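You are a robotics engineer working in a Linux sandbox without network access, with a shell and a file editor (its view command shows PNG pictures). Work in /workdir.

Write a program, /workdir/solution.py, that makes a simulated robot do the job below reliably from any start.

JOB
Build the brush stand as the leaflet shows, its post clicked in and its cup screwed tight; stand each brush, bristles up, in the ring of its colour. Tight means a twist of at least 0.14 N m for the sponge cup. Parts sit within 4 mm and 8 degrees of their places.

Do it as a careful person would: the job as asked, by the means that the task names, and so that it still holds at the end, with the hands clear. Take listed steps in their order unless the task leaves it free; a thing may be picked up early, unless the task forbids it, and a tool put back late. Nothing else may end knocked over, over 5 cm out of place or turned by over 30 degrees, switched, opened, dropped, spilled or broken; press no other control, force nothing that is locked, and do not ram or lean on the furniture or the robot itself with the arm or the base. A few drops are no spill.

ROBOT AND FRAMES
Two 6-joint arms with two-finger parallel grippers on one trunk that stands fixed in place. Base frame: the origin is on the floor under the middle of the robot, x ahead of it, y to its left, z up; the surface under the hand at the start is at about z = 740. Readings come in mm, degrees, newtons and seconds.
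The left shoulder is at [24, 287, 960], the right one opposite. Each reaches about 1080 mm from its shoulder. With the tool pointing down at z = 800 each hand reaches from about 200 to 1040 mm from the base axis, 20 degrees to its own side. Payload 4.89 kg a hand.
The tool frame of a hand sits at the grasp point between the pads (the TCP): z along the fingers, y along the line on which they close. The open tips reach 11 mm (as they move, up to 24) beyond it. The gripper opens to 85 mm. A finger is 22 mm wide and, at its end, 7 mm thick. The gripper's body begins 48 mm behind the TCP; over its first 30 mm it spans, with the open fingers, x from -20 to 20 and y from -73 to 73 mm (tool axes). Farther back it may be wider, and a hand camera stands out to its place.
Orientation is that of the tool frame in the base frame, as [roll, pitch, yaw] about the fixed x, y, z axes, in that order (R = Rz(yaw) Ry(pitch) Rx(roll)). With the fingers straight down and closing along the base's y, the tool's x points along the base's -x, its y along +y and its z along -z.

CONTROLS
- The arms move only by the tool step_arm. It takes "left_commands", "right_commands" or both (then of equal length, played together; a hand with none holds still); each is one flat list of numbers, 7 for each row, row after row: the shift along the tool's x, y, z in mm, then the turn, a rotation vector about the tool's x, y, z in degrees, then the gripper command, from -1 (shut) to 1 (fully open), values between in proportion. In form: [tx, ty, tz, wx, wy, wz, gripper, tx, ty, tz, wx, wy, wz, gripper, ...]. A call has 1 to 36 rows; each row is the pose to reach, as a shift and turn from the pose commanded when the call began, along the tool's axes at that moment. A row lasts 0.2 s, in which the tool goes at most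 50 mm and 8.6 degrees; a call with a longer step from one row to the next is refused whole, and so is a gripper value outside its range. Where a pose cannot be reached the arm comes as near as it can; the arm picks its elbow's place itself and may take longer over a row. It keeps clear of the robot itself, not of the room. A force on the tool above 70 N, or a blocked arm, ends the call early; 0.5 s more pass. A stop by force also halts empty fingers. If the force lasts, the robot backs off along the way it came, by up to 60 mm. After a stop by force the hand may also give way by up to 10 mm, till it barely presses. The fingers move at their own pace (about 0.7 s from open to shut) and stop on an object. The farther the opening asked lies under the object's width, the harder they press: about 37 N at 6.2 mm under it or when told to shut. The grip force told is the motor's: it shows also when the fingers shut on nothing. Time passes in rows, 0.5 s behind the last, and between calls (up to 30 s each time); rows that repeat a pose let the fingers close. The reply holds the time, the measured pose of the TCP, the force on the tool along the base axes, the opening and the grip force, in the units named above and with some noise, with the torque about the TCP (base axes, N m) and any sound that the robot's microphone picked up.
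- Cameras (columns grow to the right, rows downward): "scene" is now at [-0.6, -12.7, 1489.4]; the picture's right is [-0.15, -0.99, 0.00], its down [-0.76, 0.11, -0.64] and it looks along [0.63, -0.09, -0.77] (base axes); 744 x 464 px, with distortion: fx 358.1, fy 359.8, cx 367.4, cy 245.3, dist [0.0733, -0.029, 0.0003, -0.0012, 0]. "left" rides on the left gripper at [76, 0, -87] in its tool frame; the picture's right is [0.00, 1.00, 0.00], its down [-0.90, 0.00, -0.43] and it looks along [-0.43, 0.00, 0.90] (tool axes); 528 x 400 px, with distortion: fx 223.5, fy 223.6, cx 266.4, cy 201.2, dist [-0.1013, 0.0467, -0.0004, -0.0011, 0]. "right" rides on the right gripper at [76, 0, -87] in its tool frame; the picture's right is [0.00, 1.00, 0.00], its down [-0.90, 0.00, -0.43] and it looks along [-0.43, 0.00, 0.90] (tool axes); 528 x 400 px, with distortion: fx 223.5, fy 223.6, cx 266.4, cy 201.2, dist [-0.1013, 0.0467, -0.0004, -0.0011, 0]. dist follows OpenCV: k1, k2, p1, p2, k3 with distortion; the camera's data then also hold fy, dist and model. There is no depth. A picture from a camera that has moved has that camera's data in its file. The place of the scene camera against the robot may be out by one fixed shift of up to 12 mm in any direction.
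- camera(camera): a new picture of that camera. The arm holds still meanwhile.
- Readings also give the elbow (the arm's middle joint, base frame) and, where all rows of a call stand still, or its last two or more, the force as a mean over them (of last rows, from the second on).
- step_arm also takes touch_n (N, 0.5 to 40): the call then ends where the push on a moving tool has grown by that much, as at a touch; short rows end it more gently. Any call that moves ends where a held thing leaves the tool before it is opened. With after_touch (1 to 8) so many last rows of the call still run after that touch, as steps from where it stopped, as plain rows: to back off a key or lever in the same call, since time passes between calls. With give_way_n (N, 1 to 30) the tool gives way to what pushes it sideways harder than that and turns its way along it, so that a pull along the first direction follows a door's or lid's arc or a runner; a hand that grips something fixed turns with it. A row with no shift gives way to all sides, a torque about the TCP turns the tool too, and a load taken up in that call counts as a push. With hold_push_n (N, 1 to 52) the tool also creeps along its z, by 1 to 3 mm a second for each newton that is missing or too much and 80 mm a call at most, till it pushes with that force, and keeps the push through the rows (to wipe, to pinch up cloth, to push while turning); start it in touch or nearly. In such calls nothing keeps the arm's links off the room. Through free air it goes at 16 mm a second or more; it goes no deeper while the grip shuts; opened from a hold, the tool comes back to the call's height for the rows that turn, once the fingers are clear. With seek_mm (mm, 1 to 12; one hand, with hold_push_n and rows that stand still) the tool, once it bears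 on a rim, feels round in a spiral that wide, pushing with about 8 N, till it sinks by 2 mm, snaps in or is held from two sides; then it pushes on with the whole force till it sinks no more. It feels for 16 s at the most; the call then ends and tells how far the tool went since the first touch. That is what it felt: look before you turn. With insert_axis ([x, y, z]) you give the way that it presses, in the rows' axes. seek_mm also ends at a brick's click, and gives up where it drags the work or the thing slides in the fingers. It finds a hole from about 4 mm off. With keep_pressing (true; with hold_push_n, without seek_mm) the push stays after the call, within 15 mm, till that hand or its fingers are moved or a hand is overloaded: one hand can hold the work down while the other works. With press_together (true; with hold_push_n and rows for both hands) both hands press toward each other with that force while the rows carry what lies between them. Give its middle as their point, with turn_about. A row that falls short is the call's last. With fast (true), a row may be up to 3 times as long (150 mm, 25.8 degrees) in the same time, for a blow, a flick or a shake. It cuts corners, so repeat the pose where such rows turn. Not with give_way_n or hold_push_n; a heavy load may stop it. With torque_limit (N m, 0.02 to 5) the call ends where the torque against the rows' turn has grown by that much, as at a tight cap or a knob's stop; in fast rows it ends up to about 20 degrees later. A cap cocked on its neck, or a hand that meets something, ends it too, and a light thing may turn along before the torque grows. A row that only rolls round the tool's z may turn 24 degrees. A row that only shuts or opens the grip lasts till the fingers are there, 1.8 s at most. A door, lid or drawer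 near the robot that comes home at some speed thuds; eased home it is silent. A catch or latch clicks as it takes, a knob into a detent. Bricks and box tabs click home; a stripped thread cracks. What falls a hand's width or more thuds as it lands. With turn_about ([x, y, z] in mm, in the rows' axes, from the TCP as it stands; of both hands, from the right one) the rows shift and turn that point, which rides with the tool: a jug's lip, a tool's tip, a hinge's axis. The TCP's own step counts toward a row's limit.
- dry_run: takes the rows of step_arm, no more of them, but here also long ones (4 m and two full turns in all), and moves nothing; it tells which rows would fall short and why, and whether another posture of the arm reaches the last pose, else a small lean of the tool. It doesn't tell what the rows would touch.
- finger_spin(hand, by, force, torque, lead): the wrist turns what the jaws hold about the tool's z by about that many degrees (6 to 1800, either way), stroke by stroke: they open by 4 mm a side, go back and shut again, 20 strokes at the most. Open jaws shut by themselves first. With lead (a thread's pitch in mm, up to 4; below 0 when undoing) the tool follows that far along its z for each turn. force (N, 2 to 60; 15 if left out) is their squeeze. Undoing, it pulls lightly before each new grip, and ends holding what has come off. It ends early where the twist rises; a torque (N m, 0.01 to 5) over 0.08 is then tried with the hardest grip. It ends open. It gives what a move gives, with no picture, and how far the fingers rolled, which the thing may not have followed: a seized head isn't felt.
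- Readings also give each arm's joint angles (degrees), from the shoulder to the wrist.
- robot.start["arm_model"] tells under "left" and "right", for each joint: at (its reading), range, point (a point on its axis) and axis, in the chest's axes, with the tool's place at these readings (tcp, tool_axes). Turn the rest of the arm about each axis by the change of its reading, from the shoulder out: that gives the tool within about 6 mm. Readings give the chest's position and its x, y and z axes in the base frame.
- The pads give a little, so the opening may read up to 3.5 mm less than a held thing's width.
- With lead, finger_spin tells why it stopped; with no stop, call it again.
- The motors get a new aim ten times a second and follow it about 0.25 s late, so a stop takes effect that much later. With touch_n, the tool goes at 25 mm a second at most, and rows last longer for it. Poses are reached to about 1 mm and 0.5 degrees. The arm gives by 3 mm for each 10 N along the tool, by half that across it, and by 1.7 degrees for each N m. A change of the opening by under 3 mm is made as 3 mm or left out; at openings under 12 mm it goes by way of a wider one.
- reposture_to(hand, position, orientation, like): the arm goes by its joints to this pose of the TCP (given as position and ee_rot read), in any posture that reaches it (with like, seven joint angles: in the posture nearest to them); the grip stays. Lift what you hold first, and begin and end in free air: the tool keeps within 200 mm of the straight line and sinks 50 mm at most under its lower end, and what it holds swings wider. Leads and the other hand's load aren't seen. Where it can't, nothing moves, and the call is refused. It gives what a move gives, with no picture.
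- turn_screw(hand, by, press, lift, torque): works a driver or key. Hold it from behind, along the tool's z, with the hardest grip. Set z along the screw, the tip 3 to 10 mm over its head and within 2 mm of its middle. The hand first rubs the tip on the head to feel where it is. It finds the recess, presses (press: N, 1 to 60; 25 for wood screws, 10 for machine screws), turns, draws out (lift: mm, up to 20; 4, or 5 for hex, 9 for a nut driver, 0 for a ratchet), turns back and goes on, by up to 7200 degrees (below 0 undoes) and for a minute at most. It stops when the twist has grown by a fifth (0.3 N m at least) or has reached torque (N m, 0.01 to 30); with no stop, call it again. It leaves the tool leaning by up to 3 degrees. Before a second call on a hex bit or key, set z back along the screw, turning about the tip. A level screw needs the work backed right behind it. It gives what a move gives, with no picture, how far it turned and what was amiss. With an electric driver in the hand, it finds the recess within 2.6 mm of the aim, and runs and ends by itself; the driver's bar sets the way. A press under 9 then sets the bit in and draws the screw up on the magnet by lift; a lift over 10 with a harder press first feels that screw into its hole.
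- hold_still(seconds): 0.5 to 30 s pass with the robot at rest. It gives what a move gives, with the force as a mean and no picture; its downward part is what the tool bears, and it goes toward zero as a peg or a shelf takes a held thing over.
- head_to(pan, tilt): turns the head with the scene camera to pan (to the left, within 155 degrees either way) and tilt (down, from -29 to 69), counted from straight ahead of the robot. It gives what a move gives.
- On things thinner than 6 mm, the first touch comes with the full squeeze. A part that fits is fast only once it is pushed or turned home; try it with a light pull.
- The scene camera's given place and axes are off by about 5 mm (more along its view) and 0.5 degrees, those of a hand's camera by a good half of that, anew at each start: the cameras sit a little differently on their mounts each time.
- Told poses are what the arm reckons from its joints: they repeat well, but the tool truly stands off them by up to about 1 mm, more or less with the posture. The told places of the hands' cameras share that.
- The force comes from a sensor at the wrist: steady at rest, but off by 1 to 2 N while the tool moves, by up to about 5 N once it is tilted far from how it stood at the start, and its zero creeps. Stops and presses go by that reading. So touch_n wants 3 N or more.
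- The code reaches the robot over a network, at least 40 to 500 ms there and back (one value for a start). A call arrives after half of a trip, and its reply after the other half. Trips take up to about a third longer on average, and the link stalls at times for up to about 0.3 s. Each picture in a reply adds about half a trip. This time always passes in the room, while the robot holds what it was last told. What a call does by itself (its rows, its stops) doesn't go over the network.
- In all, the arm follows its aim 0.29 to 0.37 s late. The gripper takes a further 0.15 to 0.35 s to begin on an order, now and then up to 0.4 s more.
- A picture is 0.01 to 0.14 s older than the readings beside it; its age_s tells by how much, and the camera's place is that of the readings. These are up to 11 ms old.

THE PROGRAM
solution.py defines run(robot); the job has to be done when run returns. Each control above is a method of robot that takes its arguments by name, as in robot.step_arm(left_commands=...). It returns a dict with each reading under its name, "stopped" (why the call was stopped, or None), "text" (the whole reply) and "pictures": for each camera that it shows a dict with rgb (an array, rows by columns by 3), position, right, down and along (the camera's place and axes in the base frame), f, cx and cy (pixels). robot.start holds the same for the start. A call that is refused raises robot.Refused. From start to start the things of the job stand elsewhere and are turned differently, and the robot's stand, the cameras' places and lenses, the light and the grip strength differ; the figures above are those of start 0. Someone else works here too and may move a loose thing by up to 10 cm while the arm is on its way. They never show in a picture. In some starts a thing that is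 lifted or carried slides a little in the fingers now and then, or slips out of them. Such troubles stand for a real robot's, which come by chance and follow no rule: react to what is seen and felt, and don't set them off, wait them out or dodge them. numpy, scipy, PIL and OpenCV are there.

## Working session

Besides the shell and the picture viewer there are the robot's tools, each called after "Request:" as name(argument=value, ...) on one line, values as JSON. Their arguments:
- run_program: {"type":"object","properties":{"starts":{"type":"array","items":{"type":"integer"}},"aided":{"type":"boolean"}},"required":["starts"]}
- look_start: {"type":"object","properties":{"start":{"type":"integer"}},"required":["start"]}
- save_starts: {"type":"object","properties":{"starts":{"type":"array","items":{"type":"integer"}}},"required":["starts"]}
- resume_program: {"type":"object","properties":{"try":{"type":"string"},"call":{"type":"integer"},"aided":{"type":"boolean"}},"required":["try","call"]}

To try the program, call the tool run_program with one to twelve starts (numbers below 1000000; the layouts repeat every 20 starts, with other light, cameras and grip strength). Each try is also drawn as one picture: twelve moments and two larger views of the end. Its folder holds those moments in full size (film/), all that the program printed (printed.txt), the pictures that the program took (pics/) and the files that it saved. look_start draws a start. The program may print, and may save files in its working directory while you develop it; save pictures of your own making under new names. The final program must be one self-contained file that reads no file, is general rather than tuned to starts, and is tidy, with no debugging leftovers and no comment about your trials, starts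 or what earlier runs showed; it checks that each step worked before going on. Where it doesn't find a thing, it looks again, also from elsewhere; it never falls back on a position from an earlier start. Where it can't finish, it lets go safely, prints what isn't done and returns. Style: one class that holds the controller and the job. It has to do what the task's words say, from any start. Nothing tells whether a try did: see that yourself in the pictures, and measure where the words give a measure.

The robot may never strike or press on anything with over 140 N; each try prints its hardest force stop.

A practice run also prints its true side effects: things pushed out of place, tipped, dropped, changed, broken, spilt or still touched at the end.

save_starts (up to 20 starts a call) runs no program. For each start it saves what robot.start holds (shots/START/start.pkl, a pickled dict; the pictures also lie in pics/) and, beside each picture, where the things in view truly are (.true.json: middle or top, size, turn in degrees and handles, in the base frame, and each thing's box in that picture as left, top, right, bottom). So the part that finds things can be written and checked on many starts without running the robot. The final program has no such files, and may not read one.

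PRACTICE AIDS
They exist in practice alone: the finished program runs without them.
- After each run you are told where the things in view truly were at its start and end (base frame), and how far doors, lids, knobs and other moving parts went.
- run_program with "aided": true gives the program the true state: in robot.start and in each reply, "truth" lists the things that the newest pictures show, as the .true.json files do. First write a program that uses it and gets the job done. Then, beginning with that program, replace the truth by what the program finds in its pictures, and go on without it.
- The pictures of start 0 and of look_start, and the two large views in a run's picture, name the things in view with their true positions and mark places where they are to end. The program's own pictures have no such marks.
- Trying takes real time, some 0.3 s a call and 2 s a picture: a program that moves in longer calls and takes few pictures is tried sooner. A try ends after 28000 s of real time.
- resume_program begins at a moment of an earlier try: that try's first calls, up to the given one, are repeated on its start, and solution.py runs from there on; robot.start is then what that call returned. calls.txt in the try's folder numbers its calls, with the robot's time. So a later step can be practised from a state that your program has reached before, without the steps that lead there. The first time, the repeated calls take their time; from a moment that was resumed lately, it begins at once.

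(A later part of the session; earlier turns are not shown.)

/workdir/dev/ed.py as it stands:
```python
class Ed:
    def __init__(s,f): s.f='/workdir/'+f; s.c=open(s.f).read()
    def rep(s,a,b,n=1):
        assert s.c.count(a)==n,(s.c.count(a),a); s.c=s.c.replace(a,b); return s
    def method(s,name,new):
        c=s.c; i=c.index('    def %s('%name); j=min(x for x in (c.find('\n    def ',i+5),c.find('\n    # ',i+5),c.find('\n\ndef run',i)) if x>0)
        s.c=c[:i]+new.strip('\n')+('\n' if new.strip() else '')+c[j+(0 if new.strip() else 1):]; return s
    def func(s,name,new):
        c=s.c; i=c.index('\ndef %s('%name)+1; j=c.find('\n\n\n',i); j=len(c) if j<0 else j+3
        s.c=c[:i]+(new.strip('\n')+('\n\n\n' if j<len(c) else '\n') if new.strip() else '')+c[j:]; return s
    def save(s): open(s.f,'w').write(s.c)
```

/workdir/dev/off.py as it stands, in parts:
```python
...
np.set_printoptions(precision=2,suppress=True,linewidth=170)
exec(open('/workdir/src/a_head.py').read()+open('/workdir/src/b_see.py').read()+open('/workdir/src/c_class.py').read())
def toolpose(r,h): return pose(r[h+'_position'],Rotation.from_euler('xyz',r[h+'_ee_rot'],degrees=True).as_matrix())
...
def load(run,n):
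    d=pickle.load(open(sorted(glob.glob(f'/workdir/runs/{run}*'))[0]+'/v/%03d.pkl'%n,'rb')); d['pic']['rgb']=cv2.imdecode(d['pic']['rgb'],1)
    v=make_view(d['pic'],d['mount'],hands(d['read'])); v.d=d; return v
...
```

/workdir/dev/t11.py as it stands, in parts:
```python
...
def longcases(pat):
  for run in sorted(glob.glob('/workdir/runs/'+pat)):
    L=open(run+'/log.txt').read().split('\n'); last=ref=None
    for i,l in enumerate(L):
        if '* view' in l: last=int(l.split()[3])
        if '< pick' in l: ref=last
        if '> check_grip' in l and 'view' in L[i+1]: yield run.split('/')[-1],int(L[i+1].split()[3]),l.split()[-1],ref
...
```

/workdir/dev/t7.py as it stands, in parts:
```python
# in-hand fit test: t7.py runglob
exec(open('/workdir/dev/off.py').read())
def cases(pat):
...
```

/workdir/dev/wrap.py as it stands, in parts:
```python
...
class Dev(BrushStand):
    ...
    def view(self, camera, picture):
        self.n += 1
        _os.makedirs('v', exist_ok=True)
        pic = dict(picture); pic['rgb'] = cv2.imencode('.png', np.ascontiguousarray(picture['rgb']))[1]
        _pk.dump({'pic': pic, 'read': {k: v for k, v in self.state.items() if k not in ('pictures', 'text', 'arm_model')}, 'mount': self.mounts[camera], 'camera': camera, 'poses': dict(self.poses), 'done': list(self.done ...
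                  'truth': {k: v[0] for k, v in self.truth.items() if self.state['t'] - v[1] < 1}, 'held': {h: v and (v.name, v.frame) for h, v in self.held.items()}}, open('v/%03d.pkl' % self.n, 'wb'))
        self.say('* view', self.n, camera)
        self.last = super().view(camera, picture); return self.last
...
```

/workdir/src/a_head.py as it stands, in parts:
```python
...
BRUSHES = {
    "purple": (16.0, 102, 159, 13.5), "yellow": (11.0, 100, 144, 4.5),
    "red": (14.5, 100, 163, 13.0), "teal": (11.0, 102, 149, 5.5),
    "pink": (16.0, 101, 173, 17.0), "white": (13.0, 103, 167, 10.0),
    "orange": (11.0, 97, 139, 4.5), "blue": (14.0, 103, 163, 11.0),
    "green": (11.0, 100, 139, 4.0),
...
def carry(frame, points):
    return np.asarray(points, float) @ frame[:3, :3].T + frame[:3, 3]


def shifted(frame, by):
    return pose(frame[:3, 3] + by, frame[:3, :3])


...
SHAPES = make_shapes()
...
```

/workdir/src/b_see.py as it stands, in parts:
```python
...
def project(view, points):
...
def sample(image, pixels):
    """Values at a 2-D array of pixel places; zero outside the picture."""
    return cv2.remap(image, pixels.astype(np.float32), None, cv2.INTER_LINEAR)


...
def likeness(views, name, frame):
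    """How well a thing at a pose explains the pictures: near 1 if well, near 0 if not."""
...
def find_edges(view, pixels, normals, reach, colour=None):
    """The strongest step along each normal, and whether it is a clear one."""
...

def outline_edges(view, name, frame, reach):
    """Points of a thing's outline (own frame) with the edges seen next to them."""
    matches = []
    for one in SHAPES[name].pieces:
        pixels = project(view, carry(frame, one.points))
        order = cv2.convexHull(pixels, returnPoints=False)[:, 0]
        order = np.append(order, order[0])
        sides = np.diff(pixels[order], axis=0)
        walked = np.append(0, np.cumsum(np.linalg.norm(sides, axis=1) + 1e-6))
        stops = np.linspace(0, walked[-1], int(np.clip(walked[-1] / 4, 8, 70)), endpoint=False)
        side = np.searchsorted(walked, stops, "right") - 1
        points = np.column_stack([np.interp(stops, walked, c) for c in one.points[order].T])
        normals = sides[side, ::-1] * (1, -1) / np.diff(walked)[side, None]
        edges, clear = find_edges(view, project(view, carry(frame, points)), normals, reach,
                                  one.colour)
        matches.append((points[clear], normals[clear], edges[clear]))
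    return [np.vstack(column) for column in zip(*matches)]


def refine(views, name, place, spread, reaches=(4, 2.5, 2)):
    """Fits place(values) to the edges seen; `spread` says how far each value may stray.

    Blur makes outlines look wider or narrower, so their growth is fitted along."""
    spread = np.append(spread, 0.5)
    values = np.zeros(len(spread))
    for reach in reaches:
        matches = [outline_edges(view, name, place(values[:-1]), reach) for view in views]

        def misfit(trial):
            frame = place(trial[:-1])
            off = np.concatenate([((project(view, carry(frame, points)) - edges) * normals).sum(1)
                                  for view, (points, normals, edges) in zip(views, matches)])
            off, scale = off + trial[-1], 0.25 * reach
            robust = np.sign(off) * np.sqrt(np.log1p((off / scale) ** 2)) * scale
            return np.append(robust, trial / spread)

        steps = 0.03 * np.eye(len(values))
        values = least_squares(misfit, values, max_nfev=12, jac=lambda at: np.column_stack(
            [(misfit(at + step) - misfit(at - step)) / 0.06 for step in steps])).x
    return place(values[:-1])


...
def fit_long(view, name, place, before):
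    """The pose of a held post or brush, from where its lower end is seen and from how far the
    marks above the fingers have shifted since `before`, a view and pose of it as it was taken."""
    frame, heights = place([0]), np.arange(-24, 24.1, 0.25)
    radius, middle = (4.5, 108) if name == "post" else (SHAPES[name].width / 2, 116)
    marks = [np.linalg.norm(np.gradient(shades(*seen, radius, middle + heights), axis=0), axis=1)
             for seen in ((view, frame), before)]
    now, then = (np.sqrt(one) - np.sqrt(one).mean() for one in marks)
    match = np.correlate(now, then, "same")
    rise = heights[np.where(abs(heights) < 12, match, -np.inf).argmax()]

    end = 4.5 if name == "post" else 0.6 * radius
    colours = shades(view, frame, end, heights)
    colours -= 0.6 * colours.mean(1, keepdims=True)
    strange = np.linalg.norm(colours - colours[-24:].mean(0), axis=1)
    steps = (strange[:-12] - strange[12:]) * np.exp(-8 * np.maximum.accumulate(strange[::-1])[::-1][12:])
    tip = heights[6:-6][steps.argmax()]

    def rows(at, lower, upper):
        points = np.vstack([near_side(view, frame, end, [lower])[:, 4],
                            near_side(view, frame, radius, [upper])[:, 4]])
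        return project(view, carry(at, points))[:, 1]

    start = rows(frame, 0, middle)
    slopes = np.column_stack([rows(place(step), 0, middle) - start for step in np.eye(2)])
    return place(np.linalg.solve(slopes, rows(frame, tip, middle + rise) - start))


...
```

View /workdir/pics/a.png

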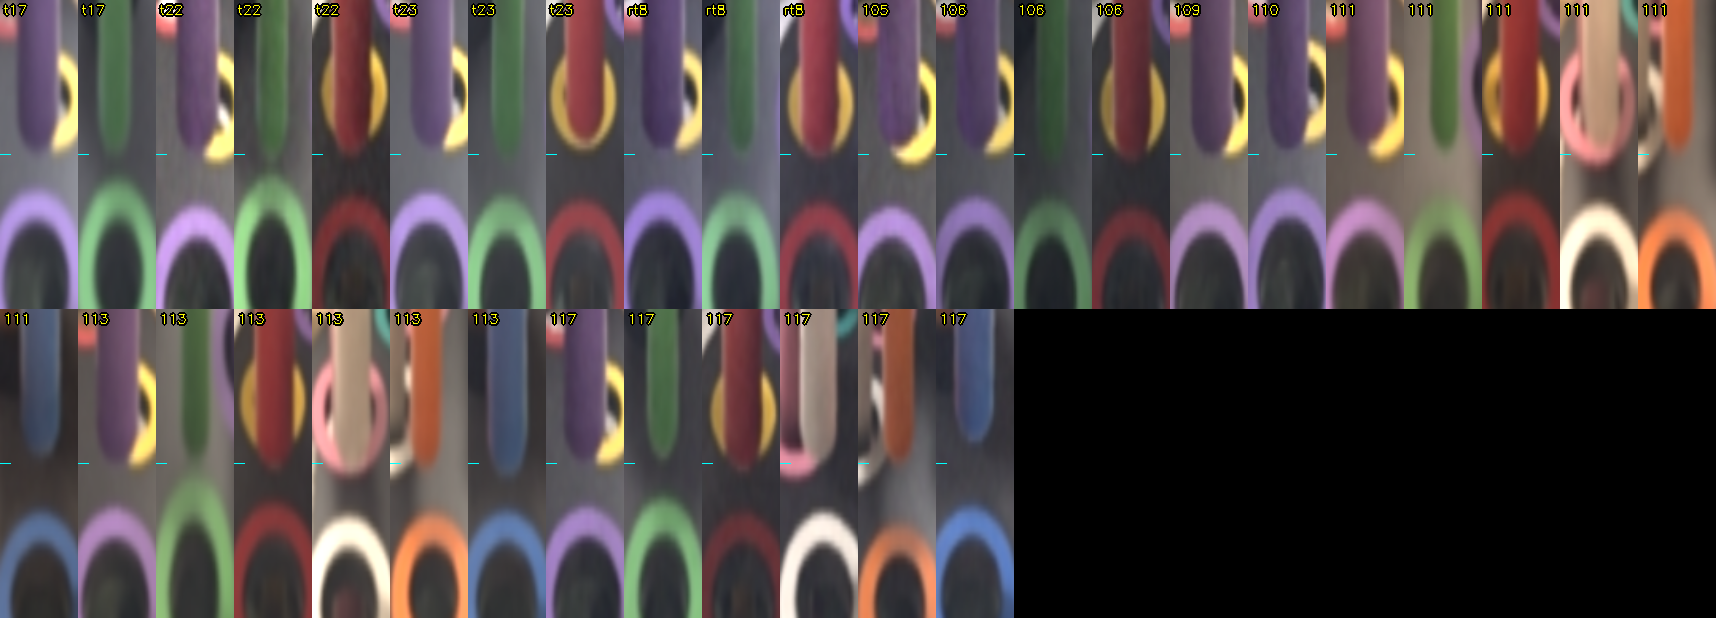

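```bash
cd /workdir && cat > /tmp/p4.py <<'E'
exec(open('/workdir/dev/ed.py').read())
b=Ed('src/b_see.py')
b.rep('''    strange = np.linalg.norm(colours - colours[-24:].mean(0), axis=1)
    steps = (strange[:-12] - strange[12:]) * np.exp(-8 * np.maximum.accumulate(strange[::-1])[::-1][12:])
    tip = heights[6:-6][steps.argmax()]
''','''    steps = np.linalg.norm(colours[12:] - colours[:-12], axis=1) * (abs(heights[6:-6]) < 17)
    last = np.flatnonzero(steps >= min(0.11, steps.max()))[-1]
    tip = heights[6:-6][np.where(np.arange(len(steps)) > last - 12, steps, 0).argmax()]
''')
b.rep("end = 4.5 if name == \"post\" else 0.6 * radius","end = 3.5 if name == \"post\" else 0.6 * radius")
b.rep('''def refine(views''','''def edge_share(view, name, frame):
    """How much of a thing's visible outline is seen as an edge; this holds in shadow too."""
    points, normals = outline(view, SHAPES[name].pieces[0], frame)
    pixels = project(view, carry(frame, points))
    edges, clear = find_edges(view, pixels, normals, 5)
    off = np.linalg.norm(edges - pixels, axis=1)
    return np.sum(clear * np.where(off < 1.7, 1, -0.4)) / (sample(view.seen, pixels[None]).sum() + 5)


def refine(views''')
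b.func('outline_edges','''
def outline(view, part, frame):
    """Points along the outline of a piece (own frame), and its normals in the picture."""
    pixels = project(view, carry(frame, part.points))
    order = cv2.convexHull(pixels, returnPoints=False)[:, 0]
    order = np.append(order, order[0])
    sides = np.diff(pixels[order], axis=0)
    walked = np.append(0, np.cumsum(np.linalg.norm(sides, axis=1) + 1e-6))
    stops = np.linspace(0, walked[-1], int(np.clip(walked[-1] / 4, 8, 70)), endpoint=False)
    side = np.searchsorted(walked, stops, "right") - 1
    points = np.column_stack([np.interp(stops, walked, c) for c in part.points[order].T])
    return points, sides[side, ::-1] * (1, -1) / np.diff(walked)[side, None]


def outline_edges(view, name, frame, reach):
    """Points of a thing's outline with the edges seen next to them."""
    matches = []
    for one in SHAPES[name].pieces:
        points, normals = outline(view, one, frame)
        pixels = project(view, carry(frame, points))
        edges, clear = find_edges(view, pixels, normals, reach, one.colour)
        matches.append((points[clear], normals[clear], edges[clear]))
    return [np.vstack(column) for column in zip(*matches)]
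''')
b.save()
E
python3 /tmp/p4.py; python3 dev/t11.py '0[12][70]_start*' | sed 's/([^)]*)//g'; cat > dev/t13.py <<'E'
exec(open('/workdir/dev/off.py').read())
from collections import defaultdict
P=defaultdict(list);N=[];rng=np.random.default_rng(1)
def best(v,name,T):
    ac=v.frame[:3,0]*(1,1,0); fs=[shifted(T,b*ac) for b in np.arange(-2,2.1,.5)]
    return max(likeness([v],name,f) for f in fs),max(edge_share(v,name,f) for f in fs)
for run in sorted(glob.glob('/workdir/runs/020*')):
    L=open(run+'/log.txt').read().split('\n'); run=run.split('/')[-1]; cur=None;k=0
    for l in L:
        if '> pick right' in l: cur=l.split()[-1];k=0
        if '< pick' in l or '! pick' in l: cur=None
        if cur and '* view' in l:
            v=load(run,int(l.split()[3])); T=v.d['poses'][cur]; P[cur,k].append(best(v,cur,T)); k+=1
            a=rng.uniform(0,6.3); N.append(best(v,cur,shifted(T,rng.uniform(15,40)*np.array([np.cos(a),np.sin(a),0]))))
for n in BRUSHES: print(n,[np.min(P[n,k],0).round(2).tolist() for k in range(3)])
print(np.percentile(N,(50,75,90,95),axis=0).T)
E
python3 dev/t13.py
```

```text
post -1.6,-2.1 -0.2,-0.8 -0.4,-1.2  0.1, 0.0 -1.1,-0.4 -0.4,-0.4 -0.3,-0.4 -1.5,-1.3 -0.8,-0.8 -0.1,-0.8 -0.3,-0.4  0.1, 1.0
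purple  0.9, 0.0  1.1,-0.2  0.3, 1.0  1.5, 0.1  1.5, 0.3 -0.0, 1.3  0.3, 0.0  0.9, 0.1  2.1, 0.9  0.3, 0.0  0.6, 0.0
green  0.5, 0.3  0.7, 0.3  0.2,-0.2  0.9,-0.2 -0.5,-0.5  1.4,-0.1  1.2, 0.2  0.5, 0.3
yellow  0.3, 0.0  0.6,-0.5  1.6, 0.0  0.3,-0.2  0.9,-0.2  1.8, 0.1  0.6, 0.0
red  0.3, 0.0  1.8, 1.4 -0.3,-0.0 -0.6,-0.3  0.6, 0.0 -0.6, 0.2 -1.2,-0.0
teal  0.6,-0.2  0.0, 0.0  1.3, 0.3  1.2,-0.2  2.2, 0.3  0.3, 0.3  1.3, 0.0
pink -0.9, 0.3  0.9, 0.2 -1.3, 0.0  0.4,-0.3
white -0.6, 0.2 -2.7, 0.5!3!3 -1.9, 0.7
orange  2.2,-0.4  0.3, 0.0  0.9,-0.2
blue  0.6, 0.8 -2.4, 0.2 -0.6, 4.3
[0.3  1.23 2.46]
purple [[0.57, 0.48], [0.56, 0.36], [0.54, 0.23]]
yellow [[0.5, 0.55], [0.48, 0.47], [0.47, 0.44]]
red [[0.34, 0.6], [0.37, 0.53], [0.33, 0.42]]
teal [[0.56, 0.61], [0.51, 0.54], [0.53, 0.54]]
pink [[0.55, 0.6], [0.51, 0.54], [0.3, 0.44]]
white [[0.36, 0.56], [0.33, 0.56], [0.14, 0.43]]
orange [[0.61, 0.58], [0.55, 0.56], [0.42, 0.49]]
blue [[0.5, 0.65], [0.47, 0.58], [0.44, 0.54]]
green [[0.23, 0.47], [0.25, 0.49], [0.09, 0.51]]
[[0.   0.03 0.2  0.38]
 [0.08 0.18 0.31 0.43]]
```

```bash
cd /workdir && cat build.sh && wc -l src/*.py dev/*.py && cat src/a_head.py
```

```text
#!/bin/bash
cd /workdir
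cat src/a_head.py src/b_see.py src/c_class.py > solution.py
if [ -n "$1" ]; then cat dev/wrap.py >> solution.py; fi
if [ -n "$2" ]; then cat dev/$2.py >> solution.py; fi
python3 -m py_compile solution.py && wc -l solution.py
   386 src/a_head.py
   358 src/b_see.py
   581 src/c_class.py
    39 dev/cam.py
     7 dev/crop.py
    11 dev/e1.py
    14 dev/e10.py
    24 dev/e2.py
    32 dev/e3.py
    23 dev/e4.py
    14 dev/e5.py
     8 dev/e6.py
    20 dev/e7.py
     1 dev/e8.py
    19 dev/e9.py
    11 dev/ed.py
    70 dev/lib0.py
    11 dev/m1.py
    31 dev/m2.py
    17 dev/m3.py
    12 dev/m4.py
    71 dev/m5.py
    40 dev/m6.py
    18 dev/mont.py
    34 dev/off.py
     7 dev/show.py
    14 dev/t1.py
    10 dev/t10.py
    24 dev/t11.py
    10 dev/t12.py
    16 dev/t13.py
    12 dev/t2.py
    18 dev/t3.py
    21 dev/t4.py
    16 dev/t5.py
     9 dev/t6.py
    22 dev/t7.py
     9 dev/t8.py
    13 dev/t9.py
    80 dev/wrap.py
  2133 total
"""Builds the brush stand and stands each brush in the ring of its colour.

Lengths are in mm, angles in degrees, forces in N. A pose is a 4 x 4 matrix in
the base frame. A thing's own frame has its origin in the middle of its
underside and z along its axis.
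"""
from functools import lru_cache
from itertools import product
from types import SimpleNamespace

import cv2
import numpy as np
from scipy.optimize import least_squares, linear_sum_assignment, minimize
from scipy.spatial.transform import Rotation

HANDS = ("left", "right")
OTHER = {"left": "right", "right": "left"}
SIDE = {"left": 1, "right": -1}
X, Y, Z = np.eye(3)
DOWN = np.diag([-1.0, 1.0, -1.0])

# The parts in the leaflet's order. Heights of each one's underside over the foot's: at its
# place, where it first meets the stand, and up to where it may come to a stop on its way in.
PARTS = {
    "post": (6.0, 22.0, 12.0), "black sleeve": (22.0, 127.5, 60.0), "disc": (58.0, 127.5, 64.0),
    "gold sleeve": (78.0, 127.5, 90.0), "cup": (118.5, 127.5, 124.0), "egg": (137.0, 146.0, 142.0),
}
BRUSH_HEIGHTS = (6.0, 64.5, 16.0)
BRUSH_ORDER = ("purple", "green", "yellow", "red", "teal", "pink", "white", "orange", "blue")
# The post's tip meets the gripper's palm before this sleeve is down; it slides the rest.
SLIDE = {"black sleeve": 20.0}

# Brushes in the order of their rings, anticlockwise from the back:
# the handle's diameter and length, the whole length, the head's radius.
BRUSHES = {
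    "purple": (16.0, 102, 159, 13.5), "yellow": (11.0, 100, 144, 4.5),
    "red": (14.5, 100, 163, 13.0), "teal": (11.0, 102, 149, 5.5),
    "pink": (16.0, 101, 173, 17.0), "white": (13.0, 103, 167, 10.0),
    "orange": (11.0, 97, 139, 4.5), "blue": (14.0, 103, 163, 11.0),
    "green": (11.0, 100, 139, 4.0),
}
RING_CIRCLE = 60.0
BLOCK_HOLES = [(x, y, 6.0) for x in (-75, 0, 75) for y in (-60, 0, 60)]

# Colours against the table's white: hue, its tolerance, then the ranges of
# chroma and of lightness, both as logarithms.
COLOURS = {
    "mint": (155, 40, 0.07, 0.45, -1.3, 9), "wood": (52, 28, 0.11, 0.42, -1.1, 9),
    "gold": (68, 20, 0.36, 9, -9, 9), "brass": (68, 26, 0.17, 9, -9, 9),
    "black": (0, 180, -9, 0.40, -9, -0.85), "white": (0, 180, -9, 0.24, -0.85, 9),
    "rose": (-20, 14, 0.33, 9, -1.1, 9), "crimson": (-10, 16, 0.42, 9, -9, 9),
    "purple": (-62, 24, 0.27, 9, -1.4, 9), "yellow": (72, 17, 0.40, 9, -1.3, 9),
    "red": (-7, 13, 0.50, 9, -9, 9), "teal": (183, 24, 0.24, 9, -1.5, 9),
    "pink": (-22, 16, 0.20, 0.72, -1.0, 9), "orange": (36, 17, 0.40, 9, -1.3, 9),
    "blue": (240, 25, 0.28, 9, -1.5, 9), "green": (130, 28, 0.25, 9, -1.6, 9),
}

# Straight edges of the open gripper's outline, on its +y side (tool frame).
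GRIPPER_EDGES = np.array([
    [[11.07, 46, 7.09], [11.07, 51, 7.09]], [[-3, 42.1, 9.49], [8, 42.1, 9.49]],
    [[-9.84, 42.11, -26], [-9.84, 42.11, 1]], [[16.88, 25, -54.5], [16.88, 33, -45.14]],
    [[11.45, 9, -49.5], [11.45, 14, -49.5]], [[12.86, 72.79, -42], [12.86, 72.02, -48]],
    [[8.23, 54.97, -13], [8.23, 54.98, -23]], [[8.39, 60, -32.5], [8.39, 64, -34.04]],
])
OPEN = 85.0
TABLE = 740.0
WRIST = 242.0
READY = 65.0
LYING_LEANS = (45, 55, 35, 65, -55, -65)


# ---------------------------------------------------------------- geometry

def turn(axis, degrees):
    return Rotation.from_rotvec(np.asarray(axis, float) * np.radians(degrees)).as_matrix()


def pose(place=(0, 0, 0), axes=None):
    matrix = np.eye(4)
    matrix[:3, 3] = place
    if axes is not None:
        matrix[:3, :3] = axes
    return matrix


def inverse(frame):
    return pose(-frame[:3, :3].T @ frame[:3, 3], frame[:3, :3].T)


def carry(frame, points):
    return np.asarray(points, float) @ frame[:3, :3].T + frame[:3, 3]


def shifted(frame, by):
    return pose(frame[:3, 3] + by, frame[:3, :3])


def nudged(frame, change, about=(0, 0, 0)):
    """The pose after a shift and a turn about a point, all in its own axes."""
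    axes = turn(change[3:], 1)
    return frame @ pose(np.asarray(change[:3]) + about - axes @ about, axes)


def wrap(degrees):
    return (degrees + 180.0) % 360.0 - 180.0


def yaw_of(frame):
    return np.degrees(np.arctan2(-frame[0, 1], frame[1, 1]))


def tilt_of(frame):
    return np.degrees(np.arccos(np.clip(frame[2, 2], -1, 1)))


def lies(frame):
    return tilt_of(frame) > 20


def gap(one, other):
    return float(np.linalg.norm(one[:3, 3] - other[:3, 3]))


def angle_between(one, other):
    return np.degrees(np.arccos(np.clip((np.sum(one[:3, :3] * other[:3, :3]) - 1) / 2, -1, 1)))


def raised(frame, height):
    return shifted(frame, (height - frame[2, 3]) * Z)


def backed_off(tool, by):
    return shifted(tool, -by * tool[:3, 2])


def tool_axes(yaw, lean=0.0, roll=0.0):
    """Fingers down; with a positive lean the camera's side of the hand is low."""
    return turn(Z, yaw) @ turn(Y, -lean) @ turn(X, roll) @ DOWN


def heading(hand, tool):
    """The direction in which the arm reaches out for a pose."""
    x, y, _ = carry(tool, -WRIST * Z) - (60, 420 * SIDE[hand], 0)
    return np.degrees(np.arctan2(y, x) + SIDE[hand] * np.arcsin(133 / max(np.hypot(x, y), 133)))


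def tool_angles(hand, tool, wrist=0.0):
    """Yaw, lean and roll; the yaw is the one that turns the wrist by about `wrist`."""
    yaw, pitch, roll = Rotation.from_matrix(tool[:3, :3] @ DOWN).as_euler("ZYX", degrees=True)
    middle = heading(hand, tool) + wrist
    return np.array([middle + wrap(yaw - middle), -pitch, roll])


def straight_path(hand, start, target, step, swing, wrist=0.0):
    """Poses along a line, gentle at both ends, that keep the wrist within its range."""
    first = tool_angles(hand, start, wrist)
    change = tool_angles(hand, target) - first
    if abs(wrap(change[0])) < 10:
        change[0] = wrap(change[0])
    count = int(np.ceil(max(gap(start, target) / step, np.linalg.norm(change) / swing, 1)))
    shares = np.append((np.arange(count) + 0.5) / count, 1.0)
    return [pose(start[:3, 3] + share * (target - start)[:3, 3],
                 tool_axes(*(first + share * change))) for share in shares]


def facing(point, distance, yaw, lean):
    """The tool's pose in which its camera has a free view of a point."""
    axes = tool_axes(yaw, lean)
    return pose(point - axes @ (76 - 0.17 * distance, 0, distance - 87), axes)


CAMERA_MOUNT = pose((76, 0, -87), np.array([[0, 1, 0], [-0.9026, 0, -0.4305],
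                                            [-0.4305, 0, 0.9026]]).T)


# ------------------------------------------------------------------ shapes

def lathe(profile, grow=0.0, at=(0, 0), sides=24):
    """Points on a round body, given as (height, radius) pairs."""
    heights, radii = np.array(profile, float).T
    if len(heights) > 1:
        heights[[0, -1]] += (-grow, grow)
    angle = np.linspace(0, 2 * np.pi, sides, endpoint=False)
    return np.vstack([np.column_stack([at[0] + (r + grow) * np.cos(angle),
                                       at[1] + (r + grow) * np.sin(angle),
                                       np.full(sides, z)]) for z, r in zip(heights, radii)])


def brick(low, high, grow=0.0):
    return np.array([(x, y, z) for x in (low[0] - grow, high[0] + grow)
                     for y in (low[1] - grow, high[1] + grow)
                     for z in (low[2] - grow, high[2] + grow)], float)


def plate(height, grow=0.0):
    """The outline that foot and disc share: round, with a flat at the front."""
    points = lathe([(0, 86), (height, 86)], grow, sides=72)
    points[:, 0] = np.maximum(points[:, 0], -78 - grow)
    return points


def piece(colour, shape, *size, weight=1.0, band=3.5, **more):
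    """A convex part of a thing in one colour, and the band round it that is not."""
    return SimpleNamespace(colour=colour, weight=weight, points=shape(*size, **more),
                           halo=shape(*size, grow=band, **more))


def ring_place(colour):
    return turn(Z, 40 * list(BRUSHES).index(colour)) @ (RING_CIRCLE * X)


def make_shapes():
    """For each thing: its pieces as seen, its bulk as stacked cylinders, the width and height
    of its grip, its tilts when lying, and the turn after which it is alike again."""
    def thing(pieces, bulk=(), width=0.0, grip=0.0, tilts=(), alike=15, leans=(0,), seen=0.3):
        points = np.vstack([one.points for one in pieces])
        skin = [lathe([(z, radius) for z in np.linspace(low, high, 2 + int(high - low) // 15)],
                      sides=8 + int(radius) // 2) for low, high, radius in bulk]
        return SimpleNamespace(pieces=pieces, points=points, bulk=bulk, width=width, grip=grip,
                               skin=np.vstack(skin or [points]), tilts=tilts, alike=alike,
                               leans=leans, seen=seen, length=np.vstack(skin or [points])[:, 2].max())

    def box(colour, low, high):
        return thing([piece(colour, brick, low, high, band=8)], alike=180)

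    def rings(colour_of, height, extra, **more):
        return [piece(colour_of(colour), lathe, [(height, size[0] / 2 + extra)],
                      at=ring_place(colour), **more) for colour, size in BRUSHES.items()]

    egg = [(0, 8.5), (6, 15.6), (16, 19.4), (28, 18.7), (42, 12.4), (54, 3.5)]
    shapes = {
        "table": box("white", (-2000, -2000, -50), (2000, 2000, 0)),
        "leaflet": box("white", (0, -260, -20), (150, 260, 335)),
        "board": box("laden wood", (-140, -105, 0), (140, 105, 16)),
        "block": box("crimson", (-104.5, -87.5, 0), (104.5, 87.5, 36)),
        "foot": thing([piece("mint", plate, 22)] + rings(lambda _: "hollow", 22, 3.3, weight=0.06),
                      [(0, 22, 86)], alike=360),
        "post": thing([piece("gold", brick, (-4.5, -7, 0), (4.5, 7, 107)),
                       piece("brass", lathe, [(111, 2.5), (121, 2.5)], weight=0.2, band=2.5)],
                      [(0, 109, 7), (109, 121, 2.5)], 14, 80, (90,), 180),
        "black sleeve": thing([piece("black", lathe, [(0, 13.5), (36, 13.5)])],
                              [(0, 36, 13.5)], 27, 31, (90,)),
        "disc": thing([piece("black", plate, 6.5, weight=0.5)]
                      + rings(lambda colour: colour, 6.5, 8.4, weight=0.2, band=7),
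                      [(0, 6.5, 86), (6.5, 20, 16)], 32, 21.5, (), 360),
        "gold sleeve": thing([piece("gold", lathe, [(0, 13.5), (40, 13.5)])],
                             [(0, 40, 13.5)], 27, 28, (90,)),
        "cup": thing([piece("gold", lathe, [(0, 14), (17, 20.3), (27, 20.3)])],
                     [(0, 14, 14), (14, 27, 20.5)], 41, 23, (69,)),
        "egg": thing([piece("rose", lathe, egg)], [(0, 5, 14), (5, 36, 19.5), (36, 54, 13)],
                     39, 26, (77, 95, 114)),
    }
    for colour, (width, handle, length, head) in BRUSHES.items():
        radius, neck, waist = width / 2, min(132, length - 10), 0.75 * head
        shapes[colour] = thing(
            [piece(colour, lathe, [(0, 0.72 * radius), (72, radius), (handle, 0.95 * radius)]),
             piece("brass", lathe, [(handle, radius), (neck, waist)], weight=0.4),
             piece("black", lathe, [(neck, waist), ((neck + length) / 2, 0.9 * head)], weight=0.4)],
            [(0, 116, radius), (116, neck + 4, max(radius, waist)), (neck + 4, length, head)],
            width, 85, (88,), leans=(45, 35, 55, 25, 0), seen=0.15)
    return shapes


SHAPES = make_shapes()


def knuckle_depth(opening):
    """Where the fingers' joints lie along the tool's z."""
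    return np.sqrt(57.5 ** 2 - (opening / 2 - 5.7) ** 2) - 77.5


def tip_depth(opening):
    return knuckle_depth(opening) + 44.5


def gripper_parts(opening):
    """The gripper as convex prisms: an outline in y and z, and half a thickness."""
    pad, joint = opening / 2, knuckle_depth(opening)
    crank = np.interp(opening, (0, 45, 85), (-65, -77, -89))
    side = [
        ([(pad, joint + 7), (pad, joint + 44.5), (pad + 7, joint + 44.5), (pad + 13, joint + 34),
          (pad + 14, joint + 7)], 11),
        ([(pad + 1, joint + 7), (pad + 14, joint + 7), (pad + 32, joint - 2),
          (pad + 30, joint - 12), (pad + 1, joint - 6)], 13.5),
        ([(pad + 1, joint + 3), (pad + 14, joint - 2), (20, -80), (6, -75)], 19.5),
        ([(pad + 19, joint - 4), (pad + 32, joint - 3), (70, crank), (54, crank)], 13.5),
    ]
    mirrored = [([(-y, z) for y, z in outline], half) for outline, half in side]
    body = [([(-20, -48), (20, -48), (38, -64), (-38, -64)], 20),
            ([(-22, -62), (22, -62), (38, -80), (-38, -80)], 32)]
    return side + mirrored + body


@lru_cache(maxsize=None)
def gripper_balls(opening):
    """The hand, its camera and the wrist as balls: x, y, z, radius."""
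    balls = [(82, 0, -98, 24), (62, 0, -125, 14), (0, 0, -WRIST, 65)]
    balls += [(0, 0, z, 42) for z in (-110, -140, -170, -200)]
    for outline, half in gripper_parts(opening):
        for start, end in zip(outline, outline[1:] + outline[:1]):
            steps = int(np.hypot(*np.subtract(end, start)) / 8) + 1
            balls += [(x, y, z, 0) for y, z in np.linspace(start, end, steps, endpoint=False)
                      for x in np.linspace(-half, half, 2 + int(half / 6))]
    return np.array(balls, float)


def arm_balls(hand, tool, opening):
    """The hand and the joints of the wrist, as balls in the base frame."""
    balls = gripper_balls(round(opening))
    across = turn(Z, heading(hand, tool)) @ Y
    ahead = np.cross(tool[:3, 2], across)
    joint = carry(tool, -WRIST * Z) - 100 * ahead / np.linalg.norm(ahead)
    return np.vstack([np.column_stack([carry(tool, balls[:, :3]), balls[:, 3]])]
                     + [np.append(joint + SIDE[hand] * out * across, 62) for out in (0, 65, 130)])


def distance_to(name, frame, points):
    """How far points lie outside a thing; negative inside it."""
    def outside(*beyond):
        beyond = np.array(beyond)
        return np.linalg.norm(np.maximum(beyond, 0), axis=0) + np.minimum(beyond.max(0), 0)

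    shape, local = SHAPES[name], carry(inverse(frame), points)
    if not shape.bulk:
        return outside(*np.maximum(shape.skin.min(0) - local, local - shape.skin.max(0)).T)
    out, up = np.hypot(local[:, 0], local[:, 1]), local[:, 2]
    return np.min([outside(out - radius, np.maximum(low - up, up - high))
                   for low, high, radius in shape.bulk], 0)


def room_for(balls, things):
    """The least distance of some balls from each thing that is within 20 mm."""
    rooms = [20.0]
    for name, frame in things.items():
        skin, reach = carry(frame, SHAPES[name].skin), balls[:, 3:] + 20
        near = balls[((balls[:, :3] > skin.min(0) - reach)
                      & (balls[:, :3] < skin.max(0) + reach)).all(1)]
        if len(near):
            rooms.append((distance_to(name, frame, near[:, :3]) - near[:, 3]).min())
    return np.array(rooms)


def crowding(hand, tools, opening, things):
    """A cost for passing close to things with the hand at these poses."""
    rooms = room_for(np.vstack([arm_balls(hand, tool, opening) for tool in tools]), things)
    return np.exp(-rooms / 3).sum() if rooms.min() > 0.8 else np.inf


def grasp_depth(name, frame, lean):
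    """How far beyond the TCP a thing is held, so that the fingers stay off what it rests on."""
    shape = SHAPES[name]
    tool = frame @ pose(shape.grip * Z, tool_axes(0, lean))
    lowest = carry(tool, [(x, 0, tip_depth(shape.width)) for x in (-11, 11)])[:, 2].min()
    floor = carry(frame, shape.points)[:, 2].min()
    return max(15.0 if name in BRUSHES else 10.0, (lowest - floor - 2.0) / min(tool[2, 2], -0.1))


def ways_to_hold(hand, name, frame, yaws, lean, depth, things):
    """The free ways for a hand to come to a thing at a pose, and to leave with it or without."""
    shape, ways = SHAPES[name], []
    others = {other: at for other, at in things.items() if other != name}
    for yaw in yaws:
        tool = backed_off(frame @ pose(shape.grip * Z, tool_axes(yaw, lean)), depth)
        wrist = abs(wrap(tool_angles(hand, tool)[0] - heading(hand, tool)))
        if wrist > 160 or tool[2, 2] > -0.3:
            continue
        shut = [shifted(tool, up * Z) for up in (20, 40, 65, 90, 120)]
        apart = [backed_off(tool, by) for by in (0, 20, 40)]
        apart += [shifted(backed_off(tool, READY), up * Z) for up in (0, 30, 60)]
        cost = 0.0005 * wrist + crowding(hand, shut, shape.width, others)
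        if cost < np.inf:
            more, opening = min((crowding(hand, apart, opening, {**others, name: frame}), opening)
                                for opening in (shape.width + 12, shape.width + 24))
            if more < np.inf:
                ways.append(SimpleNamespace(cost=cost + more, yaw=yaw, tool=tool, opening=opening,
                                            grasp=inverse(frame) @ tool, in_reach=None))
    return ways


def between_pads(name, held):
    """A thing's pose in the tool frame once the pads have centred and squared it."""
    grip = SHAPES[name].grip * Z
    axes = turn(X, np.degrees(np.arctan(held[1, 2] / held[2, 2]))) @ held[:3, :3]
    if name == "post":
        axes = axes @ turn(Z, -np.degrees(np.arctan(axes[1, 0] / axes[1, 1])))
    return pose(carry(held, grip) * (1, 0, 1) - axes @ grip, axes)
```

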